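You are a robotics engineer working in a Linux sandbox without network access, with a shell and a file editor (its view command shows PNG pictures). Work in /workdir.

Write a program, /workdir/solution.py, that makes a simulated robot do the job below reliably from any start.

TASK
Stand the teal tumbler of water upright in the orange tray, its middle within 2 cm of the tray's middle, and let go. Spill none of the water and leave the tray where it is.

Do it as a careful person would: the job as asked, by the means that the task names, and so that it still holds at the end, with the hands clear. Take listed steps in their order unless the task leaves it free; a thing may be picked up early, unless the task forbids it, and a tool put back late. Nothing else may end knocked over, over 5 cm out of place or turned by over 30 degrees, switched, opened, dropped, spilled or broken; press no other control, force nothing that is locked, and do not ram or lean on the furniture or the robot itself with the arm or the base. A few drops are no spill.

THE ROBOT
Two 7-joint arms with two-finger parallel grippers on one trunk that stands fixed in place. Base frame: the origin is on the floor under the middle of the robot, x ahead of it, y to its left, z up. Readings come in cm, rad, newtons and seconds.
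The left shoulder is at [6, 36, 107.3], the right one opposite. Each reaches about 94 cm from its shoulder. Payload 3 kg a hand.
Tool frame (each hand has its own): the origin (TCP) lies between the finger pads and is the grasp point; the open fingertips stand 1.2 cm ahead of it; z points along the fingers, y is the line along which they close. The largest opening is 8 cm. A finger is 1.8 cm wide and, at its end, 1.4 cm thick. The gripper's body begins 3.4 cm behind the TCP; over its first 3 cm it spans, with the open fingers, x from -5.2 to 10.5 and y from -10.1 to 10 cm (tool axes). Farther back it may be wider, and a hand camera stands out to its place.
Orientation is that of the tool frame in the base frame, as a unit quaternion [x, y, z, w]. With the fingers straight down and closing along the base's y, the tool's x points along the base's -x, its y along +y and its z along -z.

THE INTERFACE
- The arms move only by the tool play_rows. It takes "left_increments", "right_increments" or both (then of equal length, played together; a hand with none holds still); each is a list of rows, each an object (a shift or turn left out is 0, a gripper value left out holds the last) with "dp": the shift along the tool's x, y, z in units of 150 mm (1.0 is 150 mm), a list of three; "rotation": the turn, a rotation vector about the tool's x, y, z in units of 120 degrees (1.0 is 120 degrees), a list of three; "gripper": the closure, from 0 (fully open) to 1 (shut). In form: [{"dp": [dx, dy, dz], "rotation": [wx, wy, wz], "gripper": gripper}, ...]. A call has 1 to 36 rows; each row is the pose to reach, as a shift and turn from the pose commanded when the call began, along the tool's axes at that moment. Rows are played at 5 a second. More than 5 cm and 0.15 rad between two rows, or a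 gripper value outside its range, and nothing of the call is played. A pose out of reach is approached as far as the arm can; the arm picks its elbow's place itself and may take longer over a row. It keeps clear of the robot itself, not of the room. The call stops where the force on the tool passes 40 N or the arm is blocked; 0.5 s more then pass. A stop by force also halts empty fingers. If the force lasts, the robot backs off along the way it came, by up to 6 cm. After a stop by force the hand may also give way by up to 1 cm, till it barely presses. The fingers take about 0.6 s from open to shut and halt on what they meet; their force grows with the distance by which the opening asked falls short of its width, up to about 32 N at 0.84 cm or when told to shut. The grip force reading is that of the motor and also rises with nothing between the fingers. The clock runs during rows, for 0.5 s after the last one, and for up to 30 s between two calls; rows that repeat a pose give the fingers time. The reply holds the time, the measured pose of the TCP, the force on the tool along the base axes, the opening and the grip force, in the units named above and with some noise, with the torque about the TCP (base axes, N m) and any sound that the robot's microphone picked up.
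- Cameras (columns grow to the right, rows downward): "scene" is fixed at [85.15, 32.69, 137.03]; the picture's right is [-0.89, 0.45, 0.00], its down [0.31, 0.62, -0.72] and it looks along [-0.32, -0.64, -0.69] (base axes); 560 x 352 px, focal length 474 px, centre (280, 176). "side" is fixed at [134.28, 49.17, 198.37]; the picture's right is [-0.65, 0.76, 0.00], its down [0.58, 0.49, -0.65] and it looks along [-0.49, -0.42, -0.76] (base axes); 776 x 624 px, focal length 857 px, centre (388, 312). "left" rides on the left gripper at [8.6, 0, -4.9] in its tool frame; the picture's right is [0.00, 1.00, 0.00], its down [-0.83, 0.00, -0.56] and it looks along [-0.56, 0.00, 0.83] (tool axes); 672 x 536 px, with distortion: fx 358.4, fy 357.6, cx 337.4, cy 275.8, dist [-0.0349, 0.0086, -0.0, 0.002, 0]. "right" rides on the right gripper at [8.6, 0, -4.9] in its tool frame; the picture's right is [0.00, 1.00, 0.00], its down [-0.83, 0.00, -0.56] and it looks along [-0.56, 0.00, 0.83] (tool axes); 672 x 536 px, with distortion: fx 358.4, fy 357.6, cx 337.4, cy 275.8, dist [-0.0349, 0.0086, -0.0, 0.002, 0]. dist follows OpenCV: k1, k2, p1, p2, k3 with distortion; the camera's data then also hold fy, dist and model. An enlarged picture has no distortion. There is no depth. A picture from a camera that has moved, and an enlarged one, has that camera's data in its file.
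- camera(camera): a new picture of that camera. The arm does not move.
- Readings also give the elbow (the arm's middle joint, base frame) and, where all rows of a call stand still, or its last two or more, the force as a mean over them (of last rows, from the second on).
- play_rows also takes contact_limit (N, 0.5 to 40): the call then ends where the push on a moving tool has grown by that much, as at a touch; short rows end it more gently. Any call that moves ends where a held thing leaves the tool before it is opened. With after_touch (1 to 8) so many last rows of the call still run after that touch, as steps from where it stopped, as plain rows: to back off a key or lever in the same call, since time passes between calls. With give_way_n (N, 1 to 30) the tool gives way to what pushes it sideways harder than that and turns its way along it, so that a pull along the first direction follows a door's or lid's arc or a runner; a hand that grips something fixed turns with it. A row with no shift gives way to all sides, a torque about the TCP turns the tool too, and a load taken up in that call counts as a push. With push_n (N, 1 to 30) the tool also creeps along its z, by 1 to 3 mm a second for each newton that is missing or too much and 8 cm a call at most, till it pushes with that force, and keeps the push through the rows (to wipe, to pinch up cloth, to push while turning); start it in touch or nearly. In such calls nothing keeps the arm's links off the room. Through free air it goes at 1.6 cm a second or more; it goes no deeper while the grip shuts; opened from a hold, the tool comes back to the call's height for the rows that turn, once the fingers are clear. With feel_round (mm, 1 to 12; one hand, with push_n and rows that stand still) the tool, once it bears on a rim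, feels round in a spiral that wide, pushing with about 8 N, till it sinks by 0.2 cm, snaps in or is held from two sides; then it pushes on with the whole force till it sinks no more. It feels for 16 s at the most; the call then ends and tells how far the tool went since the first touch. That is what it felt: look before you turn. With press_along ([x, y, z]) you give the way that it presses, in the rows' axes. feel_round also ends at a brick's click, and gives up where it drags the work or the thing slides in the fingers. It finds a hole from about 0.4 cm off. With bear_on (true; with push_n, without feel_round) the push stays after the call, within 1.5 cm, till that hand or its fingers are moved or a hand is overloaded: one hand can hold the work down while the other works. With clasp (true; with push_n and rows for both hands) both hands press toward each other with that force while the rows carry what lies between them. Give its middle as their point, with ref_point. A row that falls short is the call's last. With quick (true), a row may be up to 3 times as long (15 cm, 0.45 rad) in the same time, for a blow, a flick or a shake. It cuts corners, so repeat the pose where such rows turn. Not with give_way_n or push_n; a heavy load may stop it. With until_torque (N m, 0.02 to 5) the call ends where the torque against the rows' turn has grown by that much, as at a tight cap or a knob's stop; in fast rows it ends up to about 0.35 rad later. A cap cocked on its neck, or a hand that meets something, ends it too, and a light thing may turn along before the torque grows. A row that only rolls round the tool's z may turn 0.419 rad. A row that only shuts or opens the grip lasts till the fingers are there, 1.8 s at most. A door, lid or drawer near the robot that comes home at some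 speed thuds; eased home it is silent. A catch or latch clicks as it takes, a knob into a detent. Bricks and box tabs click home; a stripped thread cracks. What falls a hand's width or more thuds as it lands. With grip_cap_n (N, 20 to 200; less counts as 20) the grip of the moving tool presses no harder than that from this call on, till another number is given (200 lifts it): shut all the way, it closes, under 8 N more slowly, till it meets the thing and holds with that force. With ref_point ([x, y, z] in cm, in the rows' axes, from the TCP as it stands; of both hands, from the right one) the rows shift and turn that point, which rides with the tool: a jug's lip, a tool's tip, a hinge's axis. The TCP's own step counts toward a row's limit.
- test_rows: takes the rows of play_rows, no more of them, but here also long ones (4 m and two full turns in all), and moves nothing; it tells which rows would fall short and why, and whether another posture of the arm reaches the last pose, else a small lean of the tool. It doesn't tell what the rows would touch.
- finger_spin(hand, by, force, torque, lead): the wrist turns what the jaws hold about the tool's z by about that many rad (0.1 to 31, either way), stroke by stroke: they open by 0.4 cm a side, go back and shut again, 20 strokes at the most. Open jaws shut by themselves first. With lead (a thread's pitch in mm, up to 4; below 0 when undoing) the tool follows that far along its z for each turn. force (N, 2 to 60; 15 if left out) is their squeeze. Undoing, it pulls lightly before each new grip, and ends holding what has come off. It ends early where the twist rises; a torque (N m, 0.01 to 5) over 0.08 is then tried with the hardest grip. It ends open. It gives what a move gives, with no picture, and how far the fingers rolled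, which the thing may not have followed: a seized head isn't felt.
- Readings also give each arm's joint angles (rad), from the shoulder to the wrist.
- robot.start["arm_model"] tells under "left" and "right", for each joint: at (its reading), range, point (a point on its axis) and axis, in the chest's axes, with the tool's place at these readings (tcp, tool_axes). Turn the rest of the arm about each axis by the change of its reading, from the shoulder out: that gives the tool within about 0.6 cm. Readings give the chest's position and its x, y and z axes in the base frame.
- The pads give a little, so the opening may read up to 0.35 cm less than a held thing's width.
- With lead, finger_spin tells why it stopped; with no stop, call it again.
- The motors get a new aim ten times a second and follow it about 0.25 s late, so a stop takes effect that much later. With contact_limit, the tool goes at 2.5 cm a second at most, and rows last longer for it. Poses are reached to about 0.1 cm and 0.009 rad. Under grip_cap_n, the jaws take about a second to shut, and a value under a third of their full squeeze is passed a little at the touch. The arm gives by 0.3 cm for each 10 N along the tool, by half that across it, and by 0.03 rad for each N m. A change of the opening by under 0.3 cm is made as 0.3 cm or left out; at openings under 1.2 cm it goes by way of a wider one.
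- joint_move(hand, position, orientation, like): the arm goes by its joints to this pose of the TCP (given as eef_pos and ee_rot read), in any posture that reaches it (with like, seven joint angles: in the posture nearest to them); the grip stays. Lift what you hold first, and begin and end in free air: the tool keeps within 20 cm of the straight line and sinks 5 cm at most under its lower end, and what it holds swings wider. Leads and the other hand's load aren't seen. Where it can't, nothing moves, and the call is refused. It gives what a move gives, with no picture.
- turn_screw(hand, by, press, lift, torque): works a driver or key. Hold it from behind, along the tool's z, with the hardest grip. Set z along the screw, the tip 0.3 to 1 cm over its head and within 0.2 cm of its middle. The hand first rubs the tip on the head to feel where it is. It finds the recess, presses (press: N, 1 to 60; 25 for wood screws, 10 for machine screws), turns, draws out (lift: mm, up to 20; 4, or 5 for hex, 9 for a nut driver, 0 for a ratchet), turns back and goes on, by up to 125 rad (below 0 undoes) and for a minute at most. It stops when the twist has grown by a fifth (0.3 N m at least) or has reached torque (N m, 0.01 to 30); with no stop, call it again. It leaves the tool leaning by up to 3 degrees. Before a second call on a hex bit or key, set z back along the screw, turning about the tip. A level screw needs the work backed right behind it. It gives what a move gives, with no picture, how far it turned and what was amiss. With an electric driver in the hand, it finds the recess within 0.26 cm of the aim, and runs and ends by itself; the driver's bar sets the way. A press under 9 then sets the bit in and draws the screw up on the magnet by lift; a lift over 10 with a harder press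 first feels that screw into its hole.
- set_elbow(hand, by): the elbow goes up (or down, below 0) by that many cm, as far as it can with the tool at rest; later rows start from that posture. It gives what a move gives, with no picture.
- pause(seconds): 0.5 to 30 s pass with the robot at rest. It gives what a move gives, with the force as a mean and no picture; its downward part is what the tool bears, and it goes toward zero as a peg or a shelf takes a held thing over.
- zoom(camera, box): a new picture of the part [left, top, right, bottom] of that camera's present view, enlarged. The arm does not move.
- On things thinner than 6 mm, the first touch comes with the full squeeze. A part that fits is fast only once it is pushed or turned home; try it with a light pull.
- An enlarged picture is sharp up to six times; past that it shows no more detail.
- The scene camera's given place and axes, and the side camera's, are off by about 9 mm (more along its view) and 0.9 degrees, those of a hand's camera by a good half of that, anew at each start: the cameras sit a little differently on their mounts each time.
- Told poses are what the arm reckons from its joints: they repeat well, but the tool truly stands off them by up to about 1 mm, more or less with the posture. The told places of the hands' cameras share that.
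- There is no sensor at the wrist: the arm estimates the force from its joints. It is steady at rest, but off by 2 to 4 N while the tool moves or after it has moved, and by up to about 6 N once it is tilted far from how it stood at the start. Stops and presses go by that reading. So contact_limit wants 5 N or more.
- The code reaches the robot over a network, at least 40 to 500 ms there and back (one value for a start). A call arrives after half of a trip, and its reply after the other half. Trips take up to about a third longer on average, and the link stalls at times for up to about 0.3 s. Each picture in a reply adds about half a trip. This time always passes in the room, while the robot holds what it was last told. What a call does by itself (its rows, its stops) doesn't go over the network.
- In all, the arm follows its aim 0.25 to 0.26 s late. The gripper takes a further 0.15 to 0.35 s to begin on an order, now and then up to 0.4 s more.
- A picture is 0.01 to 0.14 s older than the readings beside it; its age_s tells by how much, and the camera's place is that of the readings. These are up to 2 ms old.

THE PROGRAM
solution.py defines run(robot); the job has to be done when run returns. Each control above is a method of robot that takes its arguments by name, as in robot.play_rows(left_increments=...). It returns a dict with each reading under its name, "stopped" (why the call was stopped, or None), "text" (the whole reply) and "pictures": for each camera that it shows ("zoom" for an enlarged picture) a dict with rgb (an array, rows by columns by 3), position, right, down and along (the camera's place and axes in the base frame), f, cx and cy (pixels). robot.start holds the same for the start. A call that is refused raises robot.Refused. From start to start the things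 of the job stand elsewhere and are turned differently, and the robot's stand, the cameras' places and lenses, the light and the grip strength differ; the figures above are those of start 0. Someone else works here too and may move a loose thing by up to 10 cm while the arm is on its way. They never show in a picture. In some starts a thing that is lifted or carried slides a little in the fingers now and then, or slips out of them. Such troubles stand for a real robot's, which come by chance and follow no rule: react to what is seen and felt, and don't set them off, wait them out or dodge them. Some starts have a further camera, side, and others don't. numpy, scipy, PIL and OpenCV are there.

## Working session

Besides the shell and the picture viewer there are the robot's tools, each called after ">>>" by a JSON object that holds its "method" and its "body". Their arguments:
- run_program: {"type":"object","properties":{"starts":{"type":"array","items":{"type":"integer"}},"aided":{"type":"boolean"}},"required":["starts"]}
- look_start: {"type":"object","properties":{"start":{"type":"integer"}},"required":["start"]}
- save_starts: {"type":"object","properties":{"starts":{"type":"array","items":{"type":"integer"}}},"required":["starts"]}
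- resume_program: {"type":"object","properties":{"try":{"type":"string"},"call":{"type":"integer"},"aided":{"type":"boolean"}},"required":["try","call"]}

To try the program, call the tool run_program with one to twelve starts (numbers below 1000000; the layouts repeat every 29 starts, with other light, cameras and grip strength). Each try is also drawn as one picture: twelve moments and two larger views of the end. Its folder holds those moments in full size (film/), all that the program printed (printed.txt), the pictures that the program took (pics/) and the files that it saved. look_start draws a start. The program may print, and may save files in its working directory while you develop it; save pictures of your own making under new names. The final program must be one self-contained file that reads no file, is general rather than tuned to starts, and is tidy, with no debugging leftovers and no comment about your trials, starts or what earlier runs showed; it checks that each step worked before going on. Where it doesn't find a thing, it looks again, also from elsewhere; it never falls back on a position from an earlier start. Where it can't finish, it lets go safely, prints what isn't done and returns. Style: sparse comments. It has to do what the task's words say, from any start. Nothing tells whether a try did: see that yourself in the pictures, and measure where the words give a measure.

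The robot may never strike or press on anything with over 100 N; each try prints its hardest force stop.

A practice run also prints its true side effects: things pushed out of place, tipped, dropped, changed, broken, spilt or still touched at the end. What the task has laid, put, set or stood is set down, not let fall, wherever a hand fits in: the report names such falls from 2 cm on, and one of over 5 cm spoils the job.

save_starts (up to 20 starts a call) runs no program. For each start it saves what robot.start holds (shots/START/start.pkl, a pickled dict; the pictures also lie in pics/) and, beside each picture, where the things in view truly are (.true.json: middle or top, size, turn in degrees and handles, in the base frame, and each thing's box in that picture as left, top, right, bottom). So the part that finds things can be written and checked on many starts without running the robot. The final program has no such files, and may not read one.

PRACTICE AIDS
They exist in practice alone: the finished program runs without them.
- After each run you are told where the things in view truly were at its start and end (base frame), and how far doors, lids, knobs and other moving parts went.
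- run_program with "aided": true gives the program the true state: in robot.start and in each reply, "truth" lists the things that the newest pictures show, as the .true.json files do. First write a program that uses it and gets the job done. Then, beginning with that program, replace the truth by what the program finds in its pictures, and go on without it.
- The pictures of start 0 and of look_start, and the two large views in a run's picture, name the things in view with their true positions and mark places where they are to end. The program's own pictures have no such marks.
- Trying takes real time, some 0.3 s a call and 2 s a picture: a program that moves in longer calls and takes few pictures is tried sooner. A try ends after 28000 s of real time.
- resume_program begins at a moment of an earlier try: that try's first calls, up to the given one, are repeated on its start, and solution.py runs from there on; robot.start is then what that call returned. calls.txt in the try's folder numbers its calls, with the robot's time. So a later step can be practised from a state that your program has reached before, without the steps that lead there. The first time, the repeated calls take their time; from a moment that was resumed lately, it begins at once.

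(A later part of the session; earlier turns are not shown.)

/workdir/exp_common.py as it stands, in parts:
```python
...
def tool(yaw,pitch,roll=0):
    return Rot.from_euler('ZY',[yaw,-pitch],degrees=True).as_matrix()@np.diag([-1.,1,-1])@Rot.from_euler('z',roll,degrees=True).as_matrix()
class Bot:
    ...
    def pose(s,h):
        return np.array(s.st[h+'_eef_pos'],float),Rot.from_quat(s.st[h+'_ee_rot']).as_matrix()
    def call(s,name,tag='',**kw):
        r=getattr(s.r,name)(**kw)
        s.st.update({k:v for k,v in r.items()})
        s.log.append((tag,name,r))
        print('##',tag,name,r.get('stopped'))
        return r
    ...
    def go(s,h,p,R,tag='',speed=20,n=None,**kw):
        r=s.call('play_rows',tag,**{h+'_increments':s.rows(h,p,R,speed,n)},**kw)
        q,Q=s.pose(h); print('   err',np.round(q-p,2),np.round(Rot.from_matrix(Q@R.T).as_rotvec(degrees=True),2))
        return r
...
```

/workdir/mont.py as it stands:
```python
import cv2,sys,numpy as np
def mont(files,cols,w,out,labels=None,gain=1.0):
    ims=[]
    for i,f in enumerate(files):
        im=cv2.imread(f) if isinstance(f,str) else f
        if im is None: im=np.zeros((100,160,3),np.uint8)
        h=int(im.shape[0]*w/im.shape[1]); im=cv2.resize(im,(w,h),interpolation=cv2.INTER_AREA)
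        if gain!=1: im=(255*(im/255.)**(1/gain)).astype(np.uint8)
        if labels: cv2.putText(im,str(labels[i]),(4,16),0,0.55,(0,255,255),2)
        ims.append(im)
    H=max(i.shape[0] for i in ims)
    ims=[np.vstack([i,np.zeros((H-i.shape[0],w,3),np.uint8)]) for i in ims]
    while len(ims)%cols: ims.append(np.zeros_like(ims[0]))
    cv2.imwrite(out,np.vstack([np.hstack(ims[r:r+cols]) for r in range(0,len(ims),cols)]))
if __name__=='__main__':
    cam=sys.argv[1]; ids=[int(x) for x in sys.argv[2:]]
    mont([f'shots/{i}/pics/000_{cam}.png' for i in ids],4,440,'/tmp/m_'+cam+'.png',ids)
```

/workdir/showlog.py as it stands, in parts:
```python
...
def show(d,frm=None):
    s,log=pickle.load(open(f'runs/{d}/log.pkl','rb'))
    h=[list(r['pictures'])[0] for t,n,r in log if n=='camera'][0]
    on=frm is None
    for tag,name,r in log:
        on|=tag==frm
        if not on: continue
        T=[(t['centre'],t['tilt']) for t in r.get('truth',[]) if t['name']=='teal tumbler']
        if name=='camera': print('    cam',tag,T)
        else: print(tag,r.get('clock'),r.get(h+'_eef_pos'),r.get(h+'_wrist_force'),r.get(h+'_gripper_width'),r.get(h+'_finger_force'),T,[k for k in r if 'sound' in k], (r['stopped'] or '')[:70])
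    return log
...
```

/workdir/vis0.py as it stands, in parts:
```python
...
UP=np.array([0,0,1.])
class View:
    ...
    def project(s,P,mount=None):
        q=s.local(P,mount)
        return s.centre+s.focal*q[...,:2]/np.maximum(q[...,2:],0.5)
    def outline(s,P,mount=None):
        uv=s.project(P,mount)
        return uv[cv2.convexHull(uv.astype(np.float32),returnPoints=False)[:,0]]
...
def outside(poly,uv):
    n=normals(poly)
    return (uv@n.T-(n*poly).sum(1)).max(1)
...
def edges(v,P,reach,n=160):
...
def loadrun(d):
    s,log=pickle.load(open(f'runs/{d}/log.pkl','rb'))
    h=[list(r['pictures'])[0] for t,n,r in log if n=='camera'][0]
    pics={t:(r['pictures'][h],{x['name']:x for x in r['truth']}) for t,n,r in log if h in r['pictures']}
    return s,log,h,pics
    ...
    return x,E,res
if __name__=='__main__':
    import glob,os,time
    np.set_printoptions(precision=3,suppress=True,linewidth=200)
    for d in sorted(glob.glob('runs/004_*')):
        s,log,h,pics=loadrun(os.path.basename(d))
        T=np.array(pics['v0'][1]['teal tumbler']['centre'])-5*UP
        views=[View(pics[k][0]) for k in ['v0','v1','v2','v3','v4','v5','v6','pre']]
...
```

View /tmp/a.png

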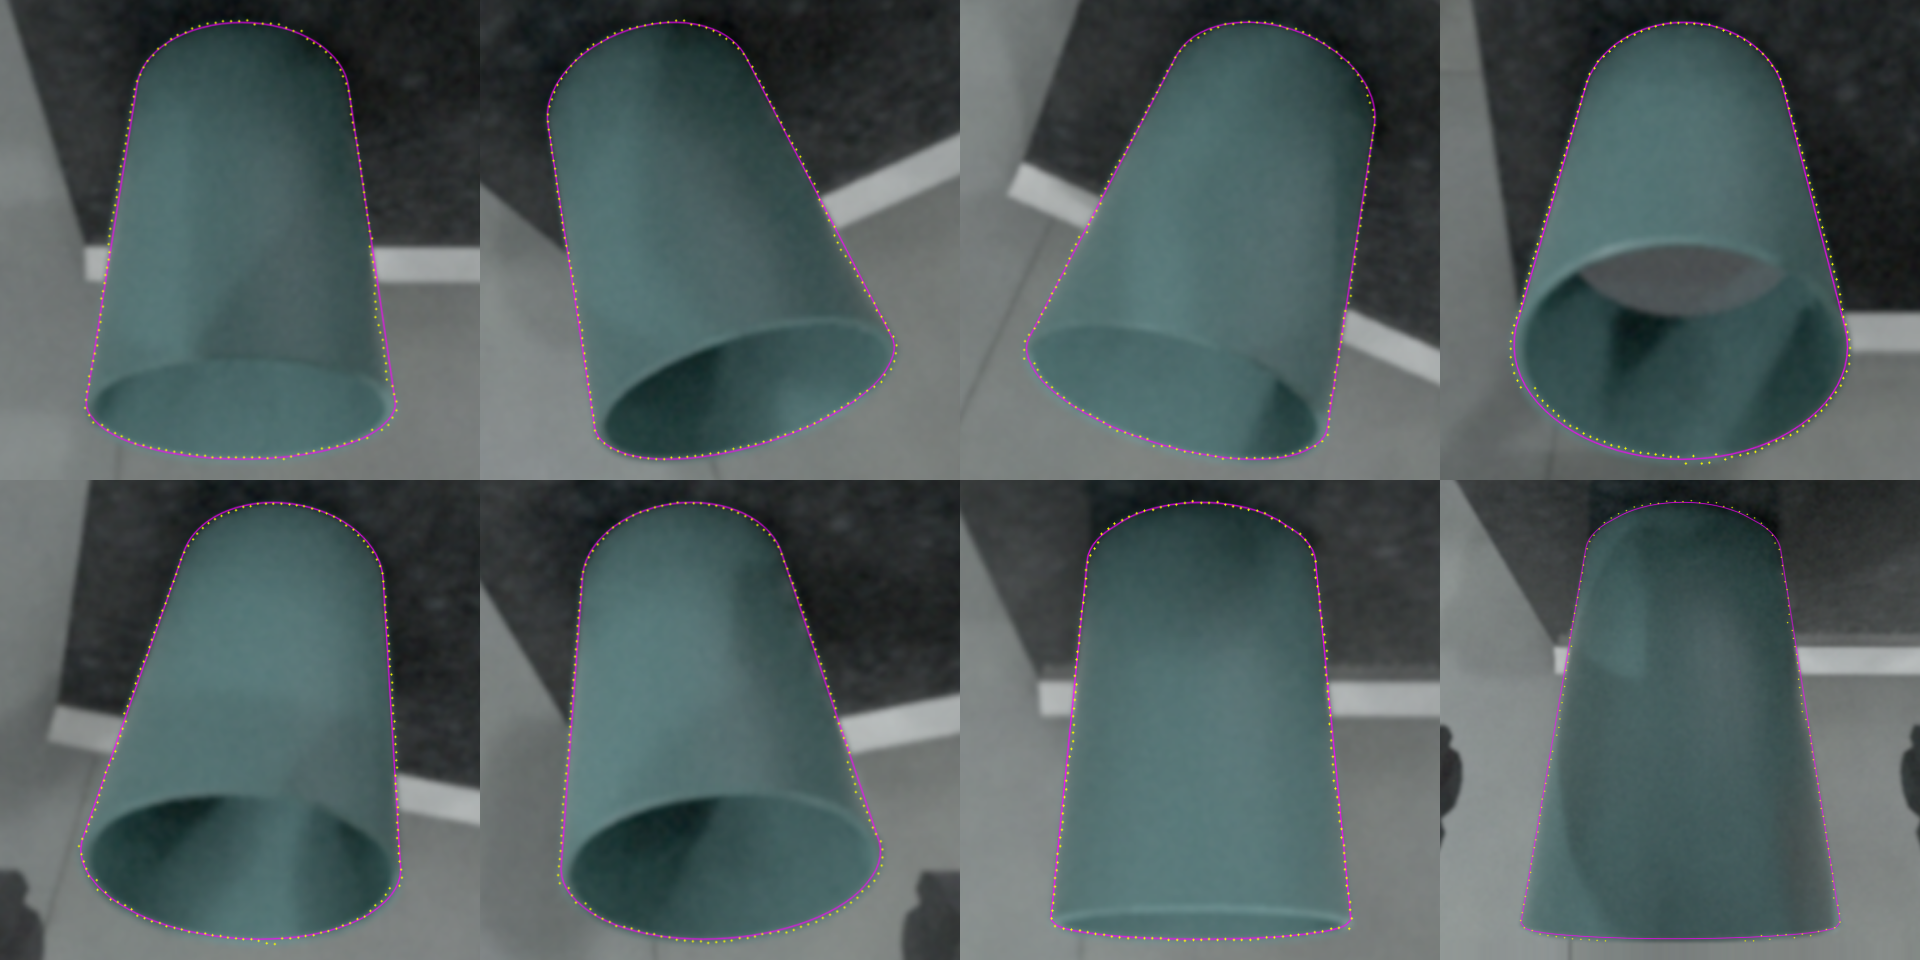

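```bash
cd /workdir; cat > vis1.py <<'E'
from vis0 import *
import glob,os,time
def cup(shape):
    rt,rb,zb,zt,e1,e2=shape
    D=C*(1+e1*np.cos(2*A)+e2*np.sin(2*A))[:,None]
    return np.vstack([D*(rb-zb)+0*UP,D*rb+zb*UP,D*rt+(10-zt)*UP,D*(rt-zt)+10*UP])
def bundle(views,x0,shape,sig):
    x=np.r_[x0,np.zeros(6),shape]
    for reach in (14,8,4,3):
        for v in views: v.mount=x[3:9]
        E=[edges(v,cup(x[9:])+x[:3],reach)[0] for v in views]
        def f(x):
            P=cup(x[9:])+x[:3]
            r=np.concatenate([outside(v.outline(P,x[3:9]),e) for v,e in zip(views,E)])
            sg=reach/6
            r=np.sign(r)*np.sqrt(np.log1p((r/sg)**2))*sg
            return np.r_[r/1.5,x[3:6]/np.array([.3,.3,.6]),x[6:9]/0.007,(x[9:]-shape)/sig]
        x=least_squares(f,x,x_scale=[1]*6+[.03]*3+[1]*4+[.1,.1],max_nfev=25).x
    for v in views: v.mount=x[3:9]
    res=[outside(v.outline(cup(x[9:])+x[:3]),e) for v,e in zip(views,E)]
    return x,E,res
def single(v,p,shape):
    for reach in (14,8,4,3):
        e=edges(v,cup(shape)+p,reach)[0]
        p=least_squares(lambda q:outside(v.outline(cup(shape)+q),e),p,loss='cauchy',f_scale=reach/6).x
    return p
if __name__=='__main__':
  np.set_printoptions(precision=3,suppress=True,linewidth=200)
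  for keys,sig in [(['v0','v1','v2','v3','v4','v5','v6','pre'],[1,1,.1,.05,.02,.02]),(['v0','v1','v2','v3'],[1e-4]*4+[.01,.01]),(['v1','v2','v3','pre'],[1e-4]*4+[.01,.01]),(['v3','v4','v5','v6','pre'],[1e-4]*4+[.01,.01]),(['v1','v2','v3','v6','pre'],[1e-4]*4+[.01,.01])]:
    print(keys)
    for d in sorted(glob.glob('runs/004_*')):
        s,log,h,pics=loadrun(os.path.basename(d))
        T=np.array(pics['v0'][1]['teal tumbler']['centre'])-5*UP
        views=[View(pics[k][0]) for k in keys]
        x,E,res=bundle(views,T,np.array([3.68,3.12,.2,.1,0,0]),np.array(sig))
        g=[r for t,n,r in log if t=='grip' and n=='play_rows'][0]
        R=Rot.from_quat(g[h+'_ee_rot']).as_matrix()
        p=single(View(pics['grip'][0],x[3:9]),x[:3],x[9:])
        pa=single(View(pics['near'][0],x[3:9]),x[:3],x[9:])
        n=np.cross(R[:,1],UP)
        print(d[9:],h,'err(n,lat,z)',np.array([(x[:3]-T)@n,(x[:3]-T)@R[:,1],x[2]-T[2]]),'gripped lat %.3f'%((p-g[h+'_eef_pos'])@R[:,1]),'near',pa-x[:3],'shape',x[9:13],'ell %.3f %.0f yaw %.0f'%(np.hypot(*x[13:]),(np.degrees(np.arctan2(x[14],x[13]))/2-pics['v0'][1]['teal tumbler']['yaw'])%180,pics['v0'][1]['teal tumbler']['yaw']),'med %.2f'%np.median(np.abs(np.concatenate(res))),g[h+'_gripper_width'])
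E
python3 vis1.py
```

```text
['v0', 'v1', 'v2', 'v3', 'v4', 'v5', 'v6', 'pre']
start0 right err(n,lat,z) [ 0.097 -0.164  0.017] gripped lat -0.119 near [ 0.016  0.027 -0.03 ] shape [3.717 3.164 0.267 0.162] ell 0.021 175 yaw -23 med 0.53 7.1
start11 left err(n,lat,z) [-0.183 -0.01   0.059] gripped lat 0.028 near [-0.004  0.022 -0.1  ] shape [3.62  3.072 0.312 0.125] ell 0.007 104 yaw -37 med 0.43 7.25
start12 right err(n,lat,z) [ 0.142  0.029 -0.004] gripped lat 0.096 near [ 0.209  0.046 -0.216] shape [3.765 3.169 0.128 0.138] ell 0.009 78 yaw -69 med 0.32 7.2
start15 left err(n,lat,z) [-0.075  0.058  0.062] gripped lat 0.023 near [-0.021 -0.035 -0.009] shape [3.729 3.116 0.145 0.122] ell 0.002 46 yaw 169 med 0.28 7.24
start2 left err(n,lat,z) [ 0.042 -0.099 -0.013] gripped lat -0.141 near [-0.021 -0.028  0.007] shape [3.744 3.127 0.144 0.135] ell 0.004 97 yaw 84 med 0.26 7.2
start20 right err(n,lat,z) [ 0.052  0.039 -0.085] gripped lat 0.089 near [-0.021  0.016  0.024] shape [3.651 3.117 0.242 0.103] ell 0.008 137 yaw -128 med 0.44 7.16
start25 left err(n,lat,z) [-0.059  0.101  0.077] gripped lat 0.130 near [0.004 0.022 0.028] shape [3.721 3.131 0.186 0.124] ell 0.006 21 yaw -6 med 0.33 7.17
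start9 left err(n,lat,z) [-0.058 -0.14   0.043] gripped lat -0.058 near [ 0.068  0.026 -0.039] shape [3.624 3.101 0.327 0.1  ] ell 0.011 96 yaw 129 med 0.51 7.06
['v0', 'v1', 'v2', 'v3']
start0 right err(n,lat,z) [ 0.01  -0.202  0.098] gripped lat -0.143 near [ 0.106 -0.058 -0.109] shape [3.68 3.12 0.2  0.1 ] ell 0.003 152 yaw -23 med 0.32 7.1
start11 left err(n,lat,z) [-0.003 -0.005 -0.115] gripped lat 0.020 near [-0.069  0.006  0.067] shape [3.68 3.12 0.2  0.1 ] ell 0.007 113 yaw -37 med 0.44 7.25
start12 right err(n,lat,z) [ 0.052  0.039 -0.031] gripped lat 0.033 near [ 0.336 -0.012 -0.281] shape [3.68 3.12 0.2  0.1 ] ell 0.002 136 yaw -69 med 0.28 7.2
start15 left err(n,lat,z) [-0.118  0.05   0.076] gripped lat 0.078 near [ 0.04   0.011 -0.041] shape [3.68 3.12 0.2  0.1 ] ell 0.004 87 yaw 169 med 0.27 7.24
start2 left err(n,lat,z) [-0.005 -0.103 -0.026] gripped lat -0.119 near [ 0.061 -0.014 -0.023] shape [3.68 3.12 0.2  0.1 ] ell 0.003 179 yaw 84 med 0.28 7.2
start20 right err(n,lat,z) [ 0.085  0.027 -0.112] gripped lat 0.123 near [ 0.121 -0.067 -0.013] shape [3.68 3.12 0.2  0.1 ] ell 0.009 151 yaw -128 med 0.34 7.16
start25 left err(n,lat,z) [-0.071  0.093  0.057] gripped lat 0.178 near [ 0.055  0.06  -0.01 ] shape [3.68 3.12 0.2  0.1 ] ell 0.004 53 yaw -6 med 0.35 7.17
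start9 left err(n,lat,z) [-0.001 -0.136  0.105] gripped lat -0.091 near [ 0.079 -0.015 -0.032] shape [3.68 3.12 0.2  0.1 ] ell 0.010 114 yaw 129 med 0.45 7.06
['v1', 'v2', 'v3', 'pre']
start0 right err(n,lat,z) [ 0.029 -0.205  0.076] gripped lat -0.135 near [ 0.047  0.02  -0.034] shape [3.68 3.12 0.2  0.1 ] ell 0.006 155 yaw -23 med 0.45 7.1
start11 left err(n,lat,z) [ 0.021 -0.009 -0.158] gripped lat 0.015 near [-0.06   0.022 -0.107] shape [3.68 3.12 0.2  0.1 ] ell 0.006 162 yaw -37 med 0.44 7.25
start12 right err(n,lat,z) [ 0.068  0.047 -0.038] gripped lat 0.102 near [ 0.267  0.046 -0.248] shape [3.68 3.12 0.2  0.1 ] ell 0.002 111 yaw -69 med 0.32 7.2
start15 left err(n,lat,z) [-0.092  0.066  0.1  ] gripped lat 0.077 near [-0.05  -0.002  0.019] shape [3.68 3.12 0.2  0.1 ] ell 0.003 54 yaw 169 med 0.35 7.24
start2 left err(n,lat,z) [ 0.025 -0.095  0.008] gripped lat -0.081 near [-0.03   0.001 -0.029] shape [3.68 3.12 0.2  0.1 ] ell 0.003 131 yaw 84 med 0.36 7.2
start20 right err(n,lat,z) [ 0.1    0.027 -0.113] gripped lat 0.105 near [-0.043  0.06   0.037] shape [3.68 3.12 0.2  0.1 ] ell 0.008 135 yaw -128 med 0.41 7.16
start25 left err(n,lat,z) [-0.039  0.104  0.02 ] gripped lat 0.153 near [-0.011  0.033  0.024] shape [3.68 3.12 0.2  0.1 ] ell 0.005 53 yaw -6 med 0.35 7.17
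start9 left err(n,lat,z) [-0.043 -0.118  0.179] gripped lat -0.035 near [-0.024  0.025  0.027] shape [3.68 3.12 0.2  0.1 ] ell 0.006 103 yaw 129 med 0.49 7.06
['v3', 'v4', 'v5', 'v6', 'pre']
start0 right err(n,lat,z) [ 0.085 -0.243 -0.02 ] gripped lat -0.186 near [ 0.035  0.021 -0.038] shape [3.68 3.12 0.2  0.1 ] ell 0.005 162 yaw -23 med 0.46 7.1
start11 left err(n,lat,z) [-0.077  0.013  0.056] gripped lat 0.042 near [-0.078  0.021 -0.118] shape [3.68 3.12 0.2  0.1 ] ell 0.006 107 yaw -37 med 0.48 7.25
start12 right err(n,lat,z) [ 0.034  0.057 -0.107] gripped lat 0.122 near [ 0.267  0.052 -0.242] shape [3.68 3.12 0.2  0.1 ] ell 0.004 109 yaw -69 med 0.34 7.2
start15 left err(n,lat,z) [-0.087  0.006  0.04 ] gripped lat -0.010 near [-0.004 -0.022  0.014] shape [3.68 3.12 0.2  0.1 ] ell 0.002 81 yaw 169 med 0.35 7.24
start2 left err(n,lat,z) [ 0.017 -0.135 -0.001] gripped lat -0.142 near [ 0.    -0.008 -0.001] shape [3.68 3.12 0.2  0.1 ] ell 0.001 12 yaw 84 med 0.35 7.2
start20 right err(n,lat,z) [0.102 0.044 0.098] gripped lat 0.099 near [-0.051  0.054  0.035] shape [3.68 3.12 0.2  0.1 ] ell 0.009 136 yaw -128 med 0.41 7.16
start25 left err(n,lat,z) [-0.066  0.097  0.101] gripped lat 0.127 near [0.026 0.021 0.013] shape [3.68 3.12 0.2  0.1 ] ell 0.000 146 yaw -6 med 0.34 7.17
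start9 left err(n,lat,z) [ 0.007 -0.237  0.103] gripped lat -0.152 near [ 0.003  0.028 -0.008] shape [3.68 3.12 0.2  0.1 ] ell 0.009 92 yaw 129 med 0.46 7.06
['v1', 'v2', 'v3', 'v6', 'pre']
start0 right err(n,lat,z) [ 0.079 -0.18  -0.024] gripped lat -0.114 near [ 0.009  0.05  -0.009] shape [3.68 3.12 0.2  0.1 ] ell 0.007 168 yaw -23 med 0.54 7.1
start11 left err(n,lat,z) [-0.035  0.     0.007] gripped lat 0.023 near [-0.071  0.015 -0.048] shape [3.68 3.12 0.2  0.1 ] ell 0.007 6 yaw -37 med 0.45 7.25
start12 right err(n,lat,z) [ 0.076  0.04  -0.058] gripped lat 0.091 near [ 0.258  0.042 -0.242] shape [3.68 3.12 0.2  0.1 ] ell 0.002 101 yaw -69 med 0.33 7.2
start15 left err(n,lat,z) [-0.081  0.048  0.082] gripped lat 0.082 near [-0.061  0.015  0.032] shape [3.68 3.12 0.2  0.1 ] ell 0.004 47 yaw 169 med 0.42 7.24
start2 left err(n,lat,z) [ 0.026 -0.11   0.009] gripped lat -0.082 near [-0.028  0.01  -0.011] shape [3.68 3.12 0.2  0.1 ] ell 0.004 125 yaw 84 med 0.39 7.2
start20 right err(n,lat,z) [ 0.057  0.042 -0.047] gripped lat 0.115 near [-0.056  0.073  0.091] shape [3.68 3.12 0.2  0.1 ] ell 0.008 121 yaw -128 med 0.44 7.16
start25 left err(n,lat,z) [-0.051  0.099  0.053] gripped lat 0.148 near [-0.004  0.032  0.037] shape [3.68 3.12 0.2  0.1 ] ell 0.005 43 yaw -6 med 0.39 7.17
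start9 left err(n,lat,z) [-0.064 -0.119  0.203] gripped lat -0.031 near [-0.036  0.028  0.078] shape [3.68 3.12 0.2  0.1 ] ell 0.006 87 yaw 129 med 0.45 7.06
```

```bash
cd /workdir; cat > vis2.py <<'E'
from vis1 import *
np.set_printoptions(precision=3,suppress=True,linewidth=200)
ims=[]
for d in sorted(glob.glob('runs/004_*')):
    s,log,h,pics=loadrun(os.path.basename(d))
    T=np.array(pics['v0'][1]['teal tumbler']['centre'])-5*UP
    out=d[9:]
    for keys,sig in [(['v0','v1','v2','v3','v4','v5','v6','pre'],[1,1,.1,.05,.02,.02]),(['v0','v1','v2','v3'],[1e-4]*6),(['v1','v2','v3','v6','pre'],[1e-4]*6),(['v1','v2','v3','v6','pre'],[.03,.03]+[1e-4]*4)]:
        views=[View(pics[k][0]) for k in keys]
        x,E,res=bundle(views,T,np.array([3.68,3.12,.2,.1,0,0]),np.array(sig))
        g=[r for t,n,r in log if t=='v6' and n=='play_rows'][0]
        R=Rot.from_quat(g[h+'_ee_rot']).as_matrix(); p=np.array(g[h+'_eef_pos'])
        v=View(pics['v6'][0],x[3:9])
        lum=v.rgb.mean(2)
        # innermost finger point on each side, back-projected on the tool plane x=0
        pts=[]
        for sg in(-1,1):
            best=[]
            for z in np.arange(-0.6,1.6,0.05):
                ys=np.arange(2.5,5.2,0.005)
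                uv=v.project(p+np.c_[0*ys,sg*ys,0*ys+z]@R.T)
                l=map_coordinates(lum,[uv[:,1],uv[:,0]],order=1)
                bg=np.median(l[:150]); fg=l.min()
                if fg>0.7*bg: best.append(np.nan); continue
                best.append(ys[np.argmax(l<(bg+fg)/2)])
            best=np.array(best); zz=np.arange(-0.6,1.6,0.05)
            pts.append((np.nanmin(best),zz[np.isfinite(best)].max()))
        out+=' | lat %.3f half %.3f tip %.2f %.2f'%((pts[1][0]-pts[0][0])/2,(pts[1][0]+pts[0][0])/2,pts[0][1],pts[1][1])
    print(out, 'told mount',R.T@(v.origin-p), pics['v6'][0]['f'],pics['v6'][0]['dist'])
    im=cv2.resize((255*(v.rgb[...,::-1]/255).clip(0)**.6).astype(np.uint8),None,fx=2,fy=2,interpolation=cv2.INTER_CUBIC)
    for sg in(-1,1):
        P=np.array([[a,sg*b,c] for a in(-.9,.9) for b in(4,5.4) for c in(-.6,1.2)])
        for q in v.project(p+P@R.T): cv2.circle(im,tuple((q*2+.5).round().astype(int)),2,(0,255,255),-1)
    ims.append(im[650:])
from mont import mont
mont(ims[:6],2,950,'/tmp/a.png')
E
python3 vis2.py
```

```text
start0 | lat -0.105 half 3.650 tip 1.55 1.55 | lat -0.107 half 3.627 tip 1.55 1.55 | lat -0.075 half 3.680 tip 1.55 1.55 | lat -0.090 half 3.670 tip 1.55 1.55 told mount [ 8.709 -0.105 -4.86 ] 358.4 [-0.035  0.009 -0.     0.002  0.   ]
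start11 | lat -0.077 half 3.652 tip 1.55 1.55 | lat -0.102 half 3.682 tip 1.55 1.55 | lat -0.057 half 3.687 tip 1.55 1.55 | lat -0.060 half 3.680 tip 1.55 1.55 told mount [ 8.671 -0.063 -4.938] 358.4 [-0.035  0.009 -0.     0.002  0.   ]
start12 | lat 0.132 half 3.657 tip 1.55 1.55 | lat 0.085 half 3.575 tip 1.55 1.55 | lat 0.140 half 3.605 tip 1.55 1.55 | lat 0.137 half 3.602 tip 1.55 1.55 told mount [ 8.563  0.028 -4.805] 358.4 [-0.035  0.009 -0.     0.002  0.   ]
start15 | lat 0.002 half 3.662 tip 1.55 1.55 | lat 0.047 half 3.607 tip 1.55 1.50 | lat 0.032 half 3.632 tip 1.55 1.55 | lat 0.045 half 3.665 tip 1.55 1.55 told mount [ 8.727  0.029 -4.896] 358.4 [-0.035  0.009 -0.     0.002  0.   ]
start2 | lat -0.095 half 3.640 tip 1.55 1.55 | lat -0.080 half 3.580 tip 1.55 1.55 | lat -0.052 half 3.622 tip 1.55 1.55 | lat -0.075 half 3.630 tip 1.55 1.55 told mount [ 8.668 -0.087 -4.873] 358.4 [-0.035  0.009 -0.     0.002  0.   ]
start20 | lat 0.047 half 3.637 tip 1.55 1.55 | lat 0.082 half 3.612 tip 1.50 1.50 | lat 0.067 half 3.657 tip 1.50 1.50 | lat 0.072 half 3.647 tip 1.55 1.50 told mount [ 8.601  0.098 -4.78 ] 358.4 [-0.035  0.009 -0.     0.002  0.   ]
start25 | lat 0.135 half 3.640 tip 1.55 1.55 | lat 0.165 half 3.625 tip 1.55 1.55 | lat 0.155 half 3.625 tip 1.55 1.55 | lat 0.147 half 3.632 tip 1.55 1.55 told mount [ 8.672  0.117 -4.867] 358.4 [-0.035  0.009 -0.     0.002  0.   ]
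start9 | lat -0.125 half 3.625 tip 1.55 1.55 | lat -0.130 half 3.665 tip 1.40 1.35 | lat -0.087 half 3.672 tip 1.40 1.40 | lat -0.102 half 3.667 tip 1.45 1.45 told mount [ 8.623 -0.123 -4.8  ] 358.4 [-0.035  0.009 -0.     0.002  0.   ]
```

View /tmp/a.png

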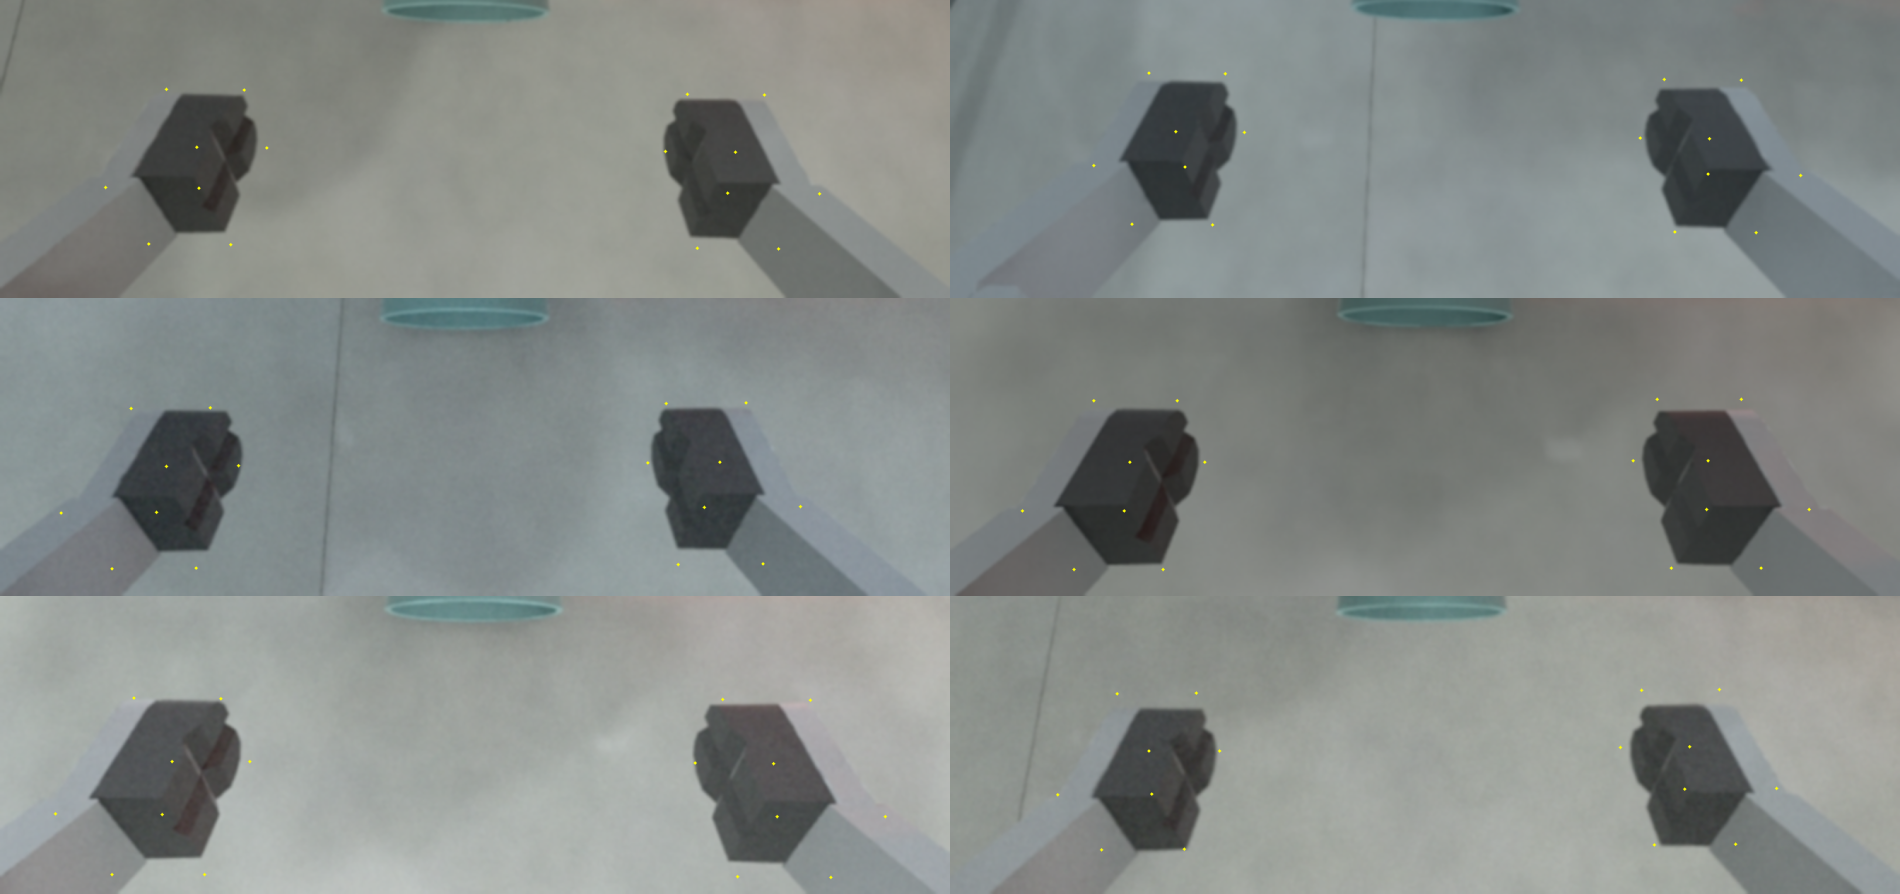

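```bash
cd /workdir; python3 - <<'E'
from vis0 import *
np.set_printoptions(precision=3,suppress=True,linewidth=200)
for d in ['004_start0','004_start25','004_start9']:
    s,log,h,pics=loadrun(d)
    st=dict(s)
    print(d)
    for t,n,r in [('start','',s)]+log:
        st.update(r)
        if h in r['pictures']:
            pic=r['pictures'][h]
            R=Rot.from_quat(st[h+'_ee_rot']).as_matrix(); p=np.array(st[h+'_eef_pos'])
            ax=np.array([pic['right'],pic['down'],pic['along']])
            off=pic['position']-p-R@[8.6,0,-4.9]
            M=ax@R
            nom=np.array([[0,1,0],[-0.8271,0,-0.5621],[-0.5621,0,0.8271]])
            print(t,'tool',R.T@off,'base',off,'rot',Rot.from_matrix(nom.T@M).as_rotvec(degrees=True),pic['age_s'])
E
```

```text
004_start0
start tool [ 0.1  -0.04  0.07] base [-0.1  -0.04 -0.07] rot [-0.154  0.    -0.022] 0.019
v0 tool [ 0.072 -0.138  0.028] base [-0.135 -0.06  -0.056] rot [-0.125  0.118  0.027] 0.019
v1 tool [ 0.048 -0.158  0.04 ] base [-0.146 -0.014 -0.087] rot [0.014 0.208 0.095] 0.027
v2 tool [ 0.134 -0.054  0.029] base [-0.129 -0.032 -0.065] rot [-0.142 -0.014 -0.082] 0.031
v3 tool [ 0.062 -0.125  0.077] base [-0.132 -0.045 -0.077] rot [-0.067  0.109  0.02 ] 0.027
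v4 tool [ 0.1   -0.087  0.051] base [-0.118 -0.041 -0.068] rot [-0.04   0.005 -0.121] 0.046
v5 tool [ 0.024 -0.135  0.091] base [-0.126 -0.049 -0.094] rot [-0.05   0.139  0.058] 0.039
v6 tool [ 0.109 -0.105  0.04 ] base [-0.115 -0.035 -0.101] rot [-0.077  0.101 -0.011] 0.036
pre tool [ 0.038 -0.138  0.055] base [-0.105 -0.09  -0.066] rot [-0.1    0.073 -0.042] 0.018
near tool [ 0.091 -0.1    0.059] base [-0.111 -0.03  -0.092] rot [0.018 0.147 0.024] 0.024
at tool [ 0.072 -0.093  0.035] base [-0.101 -0.03  -0.062] rot [0.004 0.114 0.001] 0.021
grip tool [ 0.08  -0.086  0.036] base [-0.101 -0.02  -0.067] rot [-0.108  0.098 -0.067] 0.023
lift2 tool [ 0.043 -0.096  0.057] base [-0.079 -0.057 -0.07 ] rot [-0.034  0.156 -0.071] 0.014
carry tool [ 0.095 -0.089  0.004] base [-0.11  -0.056 -0.044] rot [-0.113  0.002 -0.015] 0.031
lower tool [ 0.13  -0.128  0.068] base [-0.127 -0.089 -0.117] rot [-0.14   0.161  0.115] 0.014
set tool [ 0.099 -0.084  0.042] base [-0.096 -0.055 -0.08 ] rot [-0.109  0.062 -0.027] 0.038
open tool [ 0.103 -0.08   0.002] base [-0.114 -0.044 -0.045] rot [-0.051  0.047 -0.005] 0.019
back tool [ 0.128 -0.083  0.026] base [-0.127 -0.041 -0.078] rot [-0.145  0.101  0.034] 0.02
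back2 tool [ 0.035 -0.114  0.008] base [-0.105 -0.056 -0.008] rot [-0.049  0.156  0.014] 0.028
004_start25
start tool [0.03 0.14 0.06] base [-0.03  0.14 -0.06] rot [-0.07   0.016 -0.069] 0.048
v0 tool [0.046 0.09  0.008] base [-0.038  0.09  -0.027] rot [-0.015  0.212  0.018] 0.045
v1 tool [0.065 0.056 0.021] base [-0.017  0.081 -0.031] rot [-0.025  0.011  0.015] 0.054
v2 tool [-0.005  0.133  0.009] base [-0.053  0.117 -0.034] rot [-0.117  0.079 -0.045] 0.032
v3 tool [0.    0.057 0.069] base [-0.     0.056 -0.07 ] rot [0.021 0.049 0.087] 0.043
v4 tool [0.104 0.06  0.025] base [-0.113  0.023 -0.043] rot [-0.054 -0.051 -0.169] 0.029
v5 tool [0.088 0.054 0.007] base [-0.062  0.08  -0.022] rot [-0.02  -0.017 -0.065] 0.029
v6 tool [0.072 0.117 0.033] base [-0.034  0.117 -0.071] rot [ 0.062  0.095 -0.084] 0.05
pre tool [ 0.088  0.057 -0.015] base [-0.086  0.057 -0.024] rot [-0.081  0.04  -0.017] 0.036
near tool [0.062 0.097 0.045] base [-0.037  0.097 -0.067] rot [-0.098  0.19  -0.018] 0.034
at tool [0.043 0.052 0.019] base [-0.031  0.052 -0.036] rot [-0.013  0.041  0.011] 0.031
grip tool [0.043 0.087 0.019] base [-0.031  0.087 -0.036] rot [-0.113  0.066 -0.104] 0.029
lift2 tool [ 0.079  0.099 -0.01 ] base [-0.076  0.099 -0.024] rot [-0.075 -0.009  0.01 ] 0.025
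carry tool [0.053 0.086 0.028] base [-0.036  0.086 -0.048] rot [0.021 0.09  0.052] 0.04
lower tool [0.085 0.111 0.008] base [-0.074  0.11  -0.044] rot [-0.022 -0.008 -0.059] 0.031
set tool [ 0.056  0.096 -0.011] base [-0.056  0.096 -0.014] rot [-0.033 -0.001  0.007] 0.055
open tool [ 0.056  0.096 -0.011] base [-0.056  0.096 -0.014] rot [-0.033 -0.001  0.007] 0.032
back tool [0.051 0.116 0.024] base [-0.036  0.116 -0.044] rot [-0.014  0.005  0.024] 0.033
back2 tool [0.06  0.135 0.08 ] base [-0.06   0.134 -0.08 ] rot [ 0.028  0.086 -0.045] 0.049
004_start9
start tool [-0.03 -0.13  0.05] base [ 0.03 -0.13 -0.05] rot [ 0.001 -0.062  0.05 ] 0.092
v0 tool [ 0.01  -0.092  0.055] base [ 0.014 -0.092 -0.054] rot [-0.026 -0.114  0.029] 0.097
v1 tool [-0.076 -0.101  0.031] base [ 0.027 -0.126 -0.021] rot [ 0.047 -0.086  0.123] 0.104
v2 tool [ 0.051 -0.087  0.044] base [ 0.018 -0.1   -0.041] rot [ 0.122 -0.066 -0.028] 0.105
v3 tool [ 0.02  -0.12   0.083] base [-0.02  -0.12  -0.083] rot [ 0.052 -0.086  0.144] 0.089
v4 tool [ 0.046 -0.101  0.022] base [-0.004 -0.109 -0.029] rot [ 0.011 -0.094  0.152] 0.085
v5 tool [-0.025 -0.153  0.018] base [-0.026 -0.153 -0.014] rot [-0.061 -0.041  0.164] 0.103
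v6 tool [ 0.023 -0.123  0.1  ] base [ 0.046 -0.123 -0.091] rot [ 0.019 -0.03   0.098] 0.111
pre tool [ 0.092 -0.102  0.051] base [-0.061 -0.102 -0.086] rot [ 0.099 -0.18   0.004] 0.087
near tool [-0.002 -0.107  0.083] base [ 0.036 -0.107 -0.074] rot [0.029 0.021 0.099] 0.112
at tool [-0.053 -0.08   0.011] base [ 0.052 -0.08   0.013] rot [ 0.062  0.102 -0.159] 0.106
grip tool [ 0.    -0.091  0.059] base [ 0.024 -0.092 -0.054] rot [-0.019 -0.034  0.063] 0.102
lift2 tool [-0.001 -0.113  0.082] base [ 0.036 -0.113 -0.074] rot [ 0.103 -0.021  0.097] 0.082
carry tool [-0.021 -0.11   0.029] base [ 0.032 -0.11  -0.017] rot [ 0.015 -0.098  0.076] 0.086
lower tool [-0.036 -0.106  0.024] base [ 0.042 -0.106 -0.007] rot [ 0.061 -0.109  0.077] 0.092
set tool [ 0.008 -0.165  0.057] base [ 0.016 -0.165 -0.054] rot [ 0.114 -0.003  0.151] 0.101
open tool [ 0.004 -0.165  0.048] base [ 0.016 -0.165 -0.044] rot [ 0.114 -0.003  0.151] 0.087
back tool [-0.028 -0.095  0.086] base [ 0.062 -0.095 -0.067] rot [-0.034  0.035  0.117] 0.107
back2 tool [ 0.001 -0.124  0.089] base [-0.001 -0.124 -0.088] rot [-0.032 -0.038  0.095] 0.103
```

```bash
cd /workdir; cat > vis3.py <<'E'
from vis1 import *
np.set_printoptions(precision=3,suppress=True,linewidth=200)
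nom=np.array([[0,1,0],[-0.8271,0,-0.5621],[-0.5621,0,0.8271]])
def getpics(d,mode):
    s,log,h,pics=loadrun(d); st=dict(s); out={}; offs=[]
    for t,n,r in log:
        st.update(r)
        if h in r['pictures']:
            pic=dict(r['pictures'][h])
            R=Rot.from_quat(st[h+'_ee_rot']).as_matrix(); p=np.array(st[h+'_eef_pos'])
            ax=np.array([pic['right'],pic['down'],pic['along']])
            offs.append(pic['position']-p-(ax.T@nom)@[8.6,0,-4.9])
            if mode=='b': pic['position']=p+(ax.T@nom)@[8.6,0,-4.9]
            if mode=='c':
                pic['position']=p+R@[8.6,0,-4.9]; pic['right'],pic['down'],pic['along']=nom@R.T
            out[t]=(pic,p,R)
    if mode=='d':
        for t in out: out[t][0]['position']=out[t][0]['position']-np.mean(offs[:4],0)
    return h,pics,out,np.array(offs)
for mode in 'abcd':
  for keys in (['v0','v1','v2','v3'],['v0','v1','v2','v3','v6','pre']):
    o=[]
    for d in sorted(glob.glob('runs/004_*')):
        h,pics,P,offs=getpics(os.path.basename(d),mode)
        T=np.array(pics['v0'][1]['teal tumbler']['centre'])-5*UP
        views=[View(P[k][0]) for k in keys]
        x,E,res=bundle(views,T,np.array([3.68,3.12,.2,.1,0,0]),np.array([1e-4]*6))
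        pic,p,R=P['v6']; v=View(pic,x[3:9]); lum=v.rgb.mean(2); pts=[]
        for sg in(-1,1):
            best=[]
            for z in np.arange(-0.6,1.6,0.05):
                ys=np.arange(2.5,5.2,0.005)
                uv=v.project(p+np.c_[0*ys,sg*ys,0*ys+z]@R.T)
                l=map_coordinates(lum,[uv[:,1],uv[:,0]],order=1)
                bg=np.median(l[:150]); fg=l.min()
                best.append(np.nan if fg>0.7*bg else ys[np.argmax(l<(bg+fg)/2)])
            pts.append(np.nanmin(best))
        n=np.cross(R[:,1],UP)
        o.append([(pts[1]-pts[0])/2,sum(pts)/2,(x[:3]-T)@n,(x[:3]-T)@R[:,1],x[2]-T[2],np.median(np.abs(np.concatenate(res))),offs.std(0).mean()])
    o=np.array(o); print(mode,keys,'\n  lat',o[:,0],'\n  half',o[:,1],'\n  n',o[:,2],'\n  y',o[:,3],'\n  z',o[:,4],'\n  med',o[:,5],o[:,6].mean())
E
python3 vis3.py
```

```text
a ['v0', 'v1', 'v2', 'v3'] 
  lat [-0.107 -0.102  0.085  0.047 -0.08   0.082  0.165 -0.13 ] 
  half [3.627 3.682 3.575 3.607 3.58  3.612 3.625 3.665] 
  n [ 0.021  0.019  0.051 -0.124 -0.003  0.063 -0.075 -0.043] 
  y [-0.198 -0.017  0.039  0.049 -0.105  0.024  0.086 -0.121] 
  z [ 0.082 -0.167 -0.028  0.085 -0.017 -0.078  0.057  0.18 ] 
  med [0.312 0.483 0.28  0.308 0.294 0.415 0.336 0.453] 0.020553638830113477
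a ['v0', 'v1', 'v2', 'v3', 'v6', 'pre'] 
  lat [-0.08  -0.067  0.142  0.037 -0.075  0.062  0.152 -0.095] 
  half [3.675 3.712 3.602 3.632 3.605 3.662 3.622 3.675] 
  n [ 0.091 -0.085  0.073 -0.093  0.018  0.051 -0.056 -0.052] 
  y [-0.172 -0.007  0.036  0.056 -0.103  0.026  0.103 -0.125] 
  z [-0.037  0.099 -0.054  0.07  -0.029 -0.029  0.065  0.199] 
  med [0.51  0.518 0.341 0.41  0.357 0.44  0.385 0.435] 0.020553638830113477
b ['v0', 'v1', 'v2', 'v3'] 
  lat [ 0.005 -0.035  0.05   0.09   0.007 -0.022  0.05  -0.005] 
  half [3.595 3.635 3.595 3.565 3.537 3.612 3.59  3.64 ] 
  n [ 0.08   0.122 -0.052  0.009 -0.005  0.009 -0.016  0.011] 
  y [-0.068  0.029  0.04   0.026 -0.054 -0.085 -0.018 -0.002] 
  z [ 0.108 -0.027  0.019 -0.005  0.116 -0.     0.052  0.062] 
  med [0.317 0.497 0.29  0.288 0.327 0.473 0.333 0.462] 0.020553638830113477
b ['v0', 'v1', 'v2', 'v3', 'v6', 'pre'] 
  lat [-0.002 -0.01  -0.012  0.092  0.115 -0.042 -0.027  0.02 ] 
  half [3.632 3.645 3.587 3.567 3.545 3.672 3.612 3.705] 
  n [ 0.122  0.107 -0.031  0.016  0.024  0.002  0.007 -0.032] 
  y [-0.047  0.03   0.031  0.042 -0.041 -0.082 -0.01  -0.022] 
  z [ 0.05   0.023 -0.018  0.012  0.099  0.044  0.089  0.212] 
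  med [0.461 0.493 0.376 0.298 0.366 0.48  0.423 0.494] 0.020553638830113477
c ['v0', 'v1', 'v2', 'v3'] 
  lat [ 0.06  -0.047  0.025  0.072  0.04   0.01   0.01  -0.002] 
  half [3.605 3.662 3.605 3.572 3.53  3.615 3.6   3.647] 
  n [ 0.045  0.055 -0.075  0.006 -0.009 -0.011 -0.017  0.006] 
  y [ 0.014  0.026  0.011  0.    -0.02  -0.062 -0.028 -0.   ] 
  z [ 0.057 -0.004 -0.002 -0.095  0.151 -0.017 -0.037  0.097] 
  med [0.311 0.495 0.277 0.264 0.3   0.44  0.389 0.489] 0.020553638830113477
c ['v0', 'v1', 'v2', 'v3', 'v6', 'pre'] 
  lat [ 0.037 -0.01  -0.042  0.09   0.157 -0.015 -0.037  0.027] 
  half [3.652 3.665 3.597 3.585 3.542 3.68  3.622 3.707] 
  n [ 0.093  0.073 -0.063  0.025  0.023 -0.021  0.013 -0.018] 
  y [ 0.011  0.023  0.008  0.031 -0.011 -0.063 -0.01  -0.011] 
  z [ 0.003 -0.017 -0.029 -0.067  0.127  0.051  0.024  0.187] 
  med [0.456 0.492 0.363 0.32  0.35  0.473 0.468 0.478] 0.020553638830113477
d ['v0', 'v1', 'v2', 'v3'] 
  lat [ 0.02  -0.052  0.075 -0.002 -0.007 -0.027  0.08  -0.035] 
  half [3.595 3.647 3.595 3.557 3.562 3.607 3.61  3.65 ] 
  n [ 0.084  0.101 -0.053 -0.027  0.016  0.026 -0.053 -0.052] 
  y [-0.068  0.039  0.033 -0.001 -0.035 -0.086  0.    -0.027] 
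  z [ 0.134 -0.137  0.037  0.144  0.022 -0.02   0.082  0.245] 
  med [0.31  0.491 0.274 0.304 0.299 0.41  0.361 0.441] 0.020553638830113477
d ['v0', 'v1', 'v2', 'v3', 'v6', 'pre'] 
  lat [ 0.055 -0.012  0.13  -0.007 -0.002 -0.052  0.065  0.   ] 
  half [3.635 3.687 3.62  3.582 3.587 3.657 3.61  3.66 ] 
  n [ 0.15  -0.054 -0.031  0.004  0.037  0.012 -0.034 -0.058] 
  y [-0.042  0.051  0.028  0.003 -0.031 -0.086  0.014 -0.028] 
  z [0.022 0.217 0.008 0.137 0.011 0.038 0.088 0.255] 
  med [0.507 0.509 0.341 0.406 0.358 0.441 0.396 0.443] 0.020553638830113477
```

```bash
cd /workdir; sed -i "s/; print('   err'.*//; s/        print('##'.*/        pass/" exp_common.py; cat > exp3.py <<'E'
def run(robot):
    b=Bot(robot)
    th={t['name']:t for t in robot.start['truth']}
    T=np.array(th['teal tumbler']['centre'])
    h,o='left','right'; n=np.array([1.,0,0])
    b.go(o,np.array([42,-36,102.]),b.pose(o)[1])
    rim=T+5*UP
    for pt in (15,20,25,30):
        R=tool(0,pt)
        b.go(h,rim+4*UP-2*n,R); b.go(h,rim-1*UP,R,speed=5);b.go(h,rim-1*UP,R,speed=5)
        p0=b.pose(h)[0]
        rows=[{'dp':list(R.T@(-UP*0.08*k)/15)} for k in range(1,36)]
        r=b.call('play_rows',left_increments=rows,contact_limit=5)
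        print('pitch',pt,'depth',round(rim[2]-b.pose(h)[0][2],2),r['left_wrist_force'],(r['stopped']or'')[:30])
        b.go(h,rim+4*UP,R,speed=5)
    for pt,yaw in ((25,0),(20,0),(30,0),(25,-15),(25,-30),(25,15),(25,45)):
        R=tool(yaw,pt); p=np.array([63,22,80.])
        b.go(h,p,R)
        r=b.go(h,p+13*n,R,n=36,contact_limit=5)
        print('wall pitch',pt,'yaw',yaw,'tcp x',b.pose(h)[0][0],r['left_wrist_force'],(r['stopped']or'')[:30])
        b.go(h,p,R)
    p,R=b.pose(h)
    for d in ([0,0,0],[20,-40,0],[60,0,0]):
        r=robot.test_rows(left_increments=[{'dp':list(R.T@np.array(d)/15)}]); print(r['text'],{k:v for k,v in r.items() if k not in('text','truth')})
E
cat exp_common.py exp3.py > solution.py
```

```text
(no output)
```

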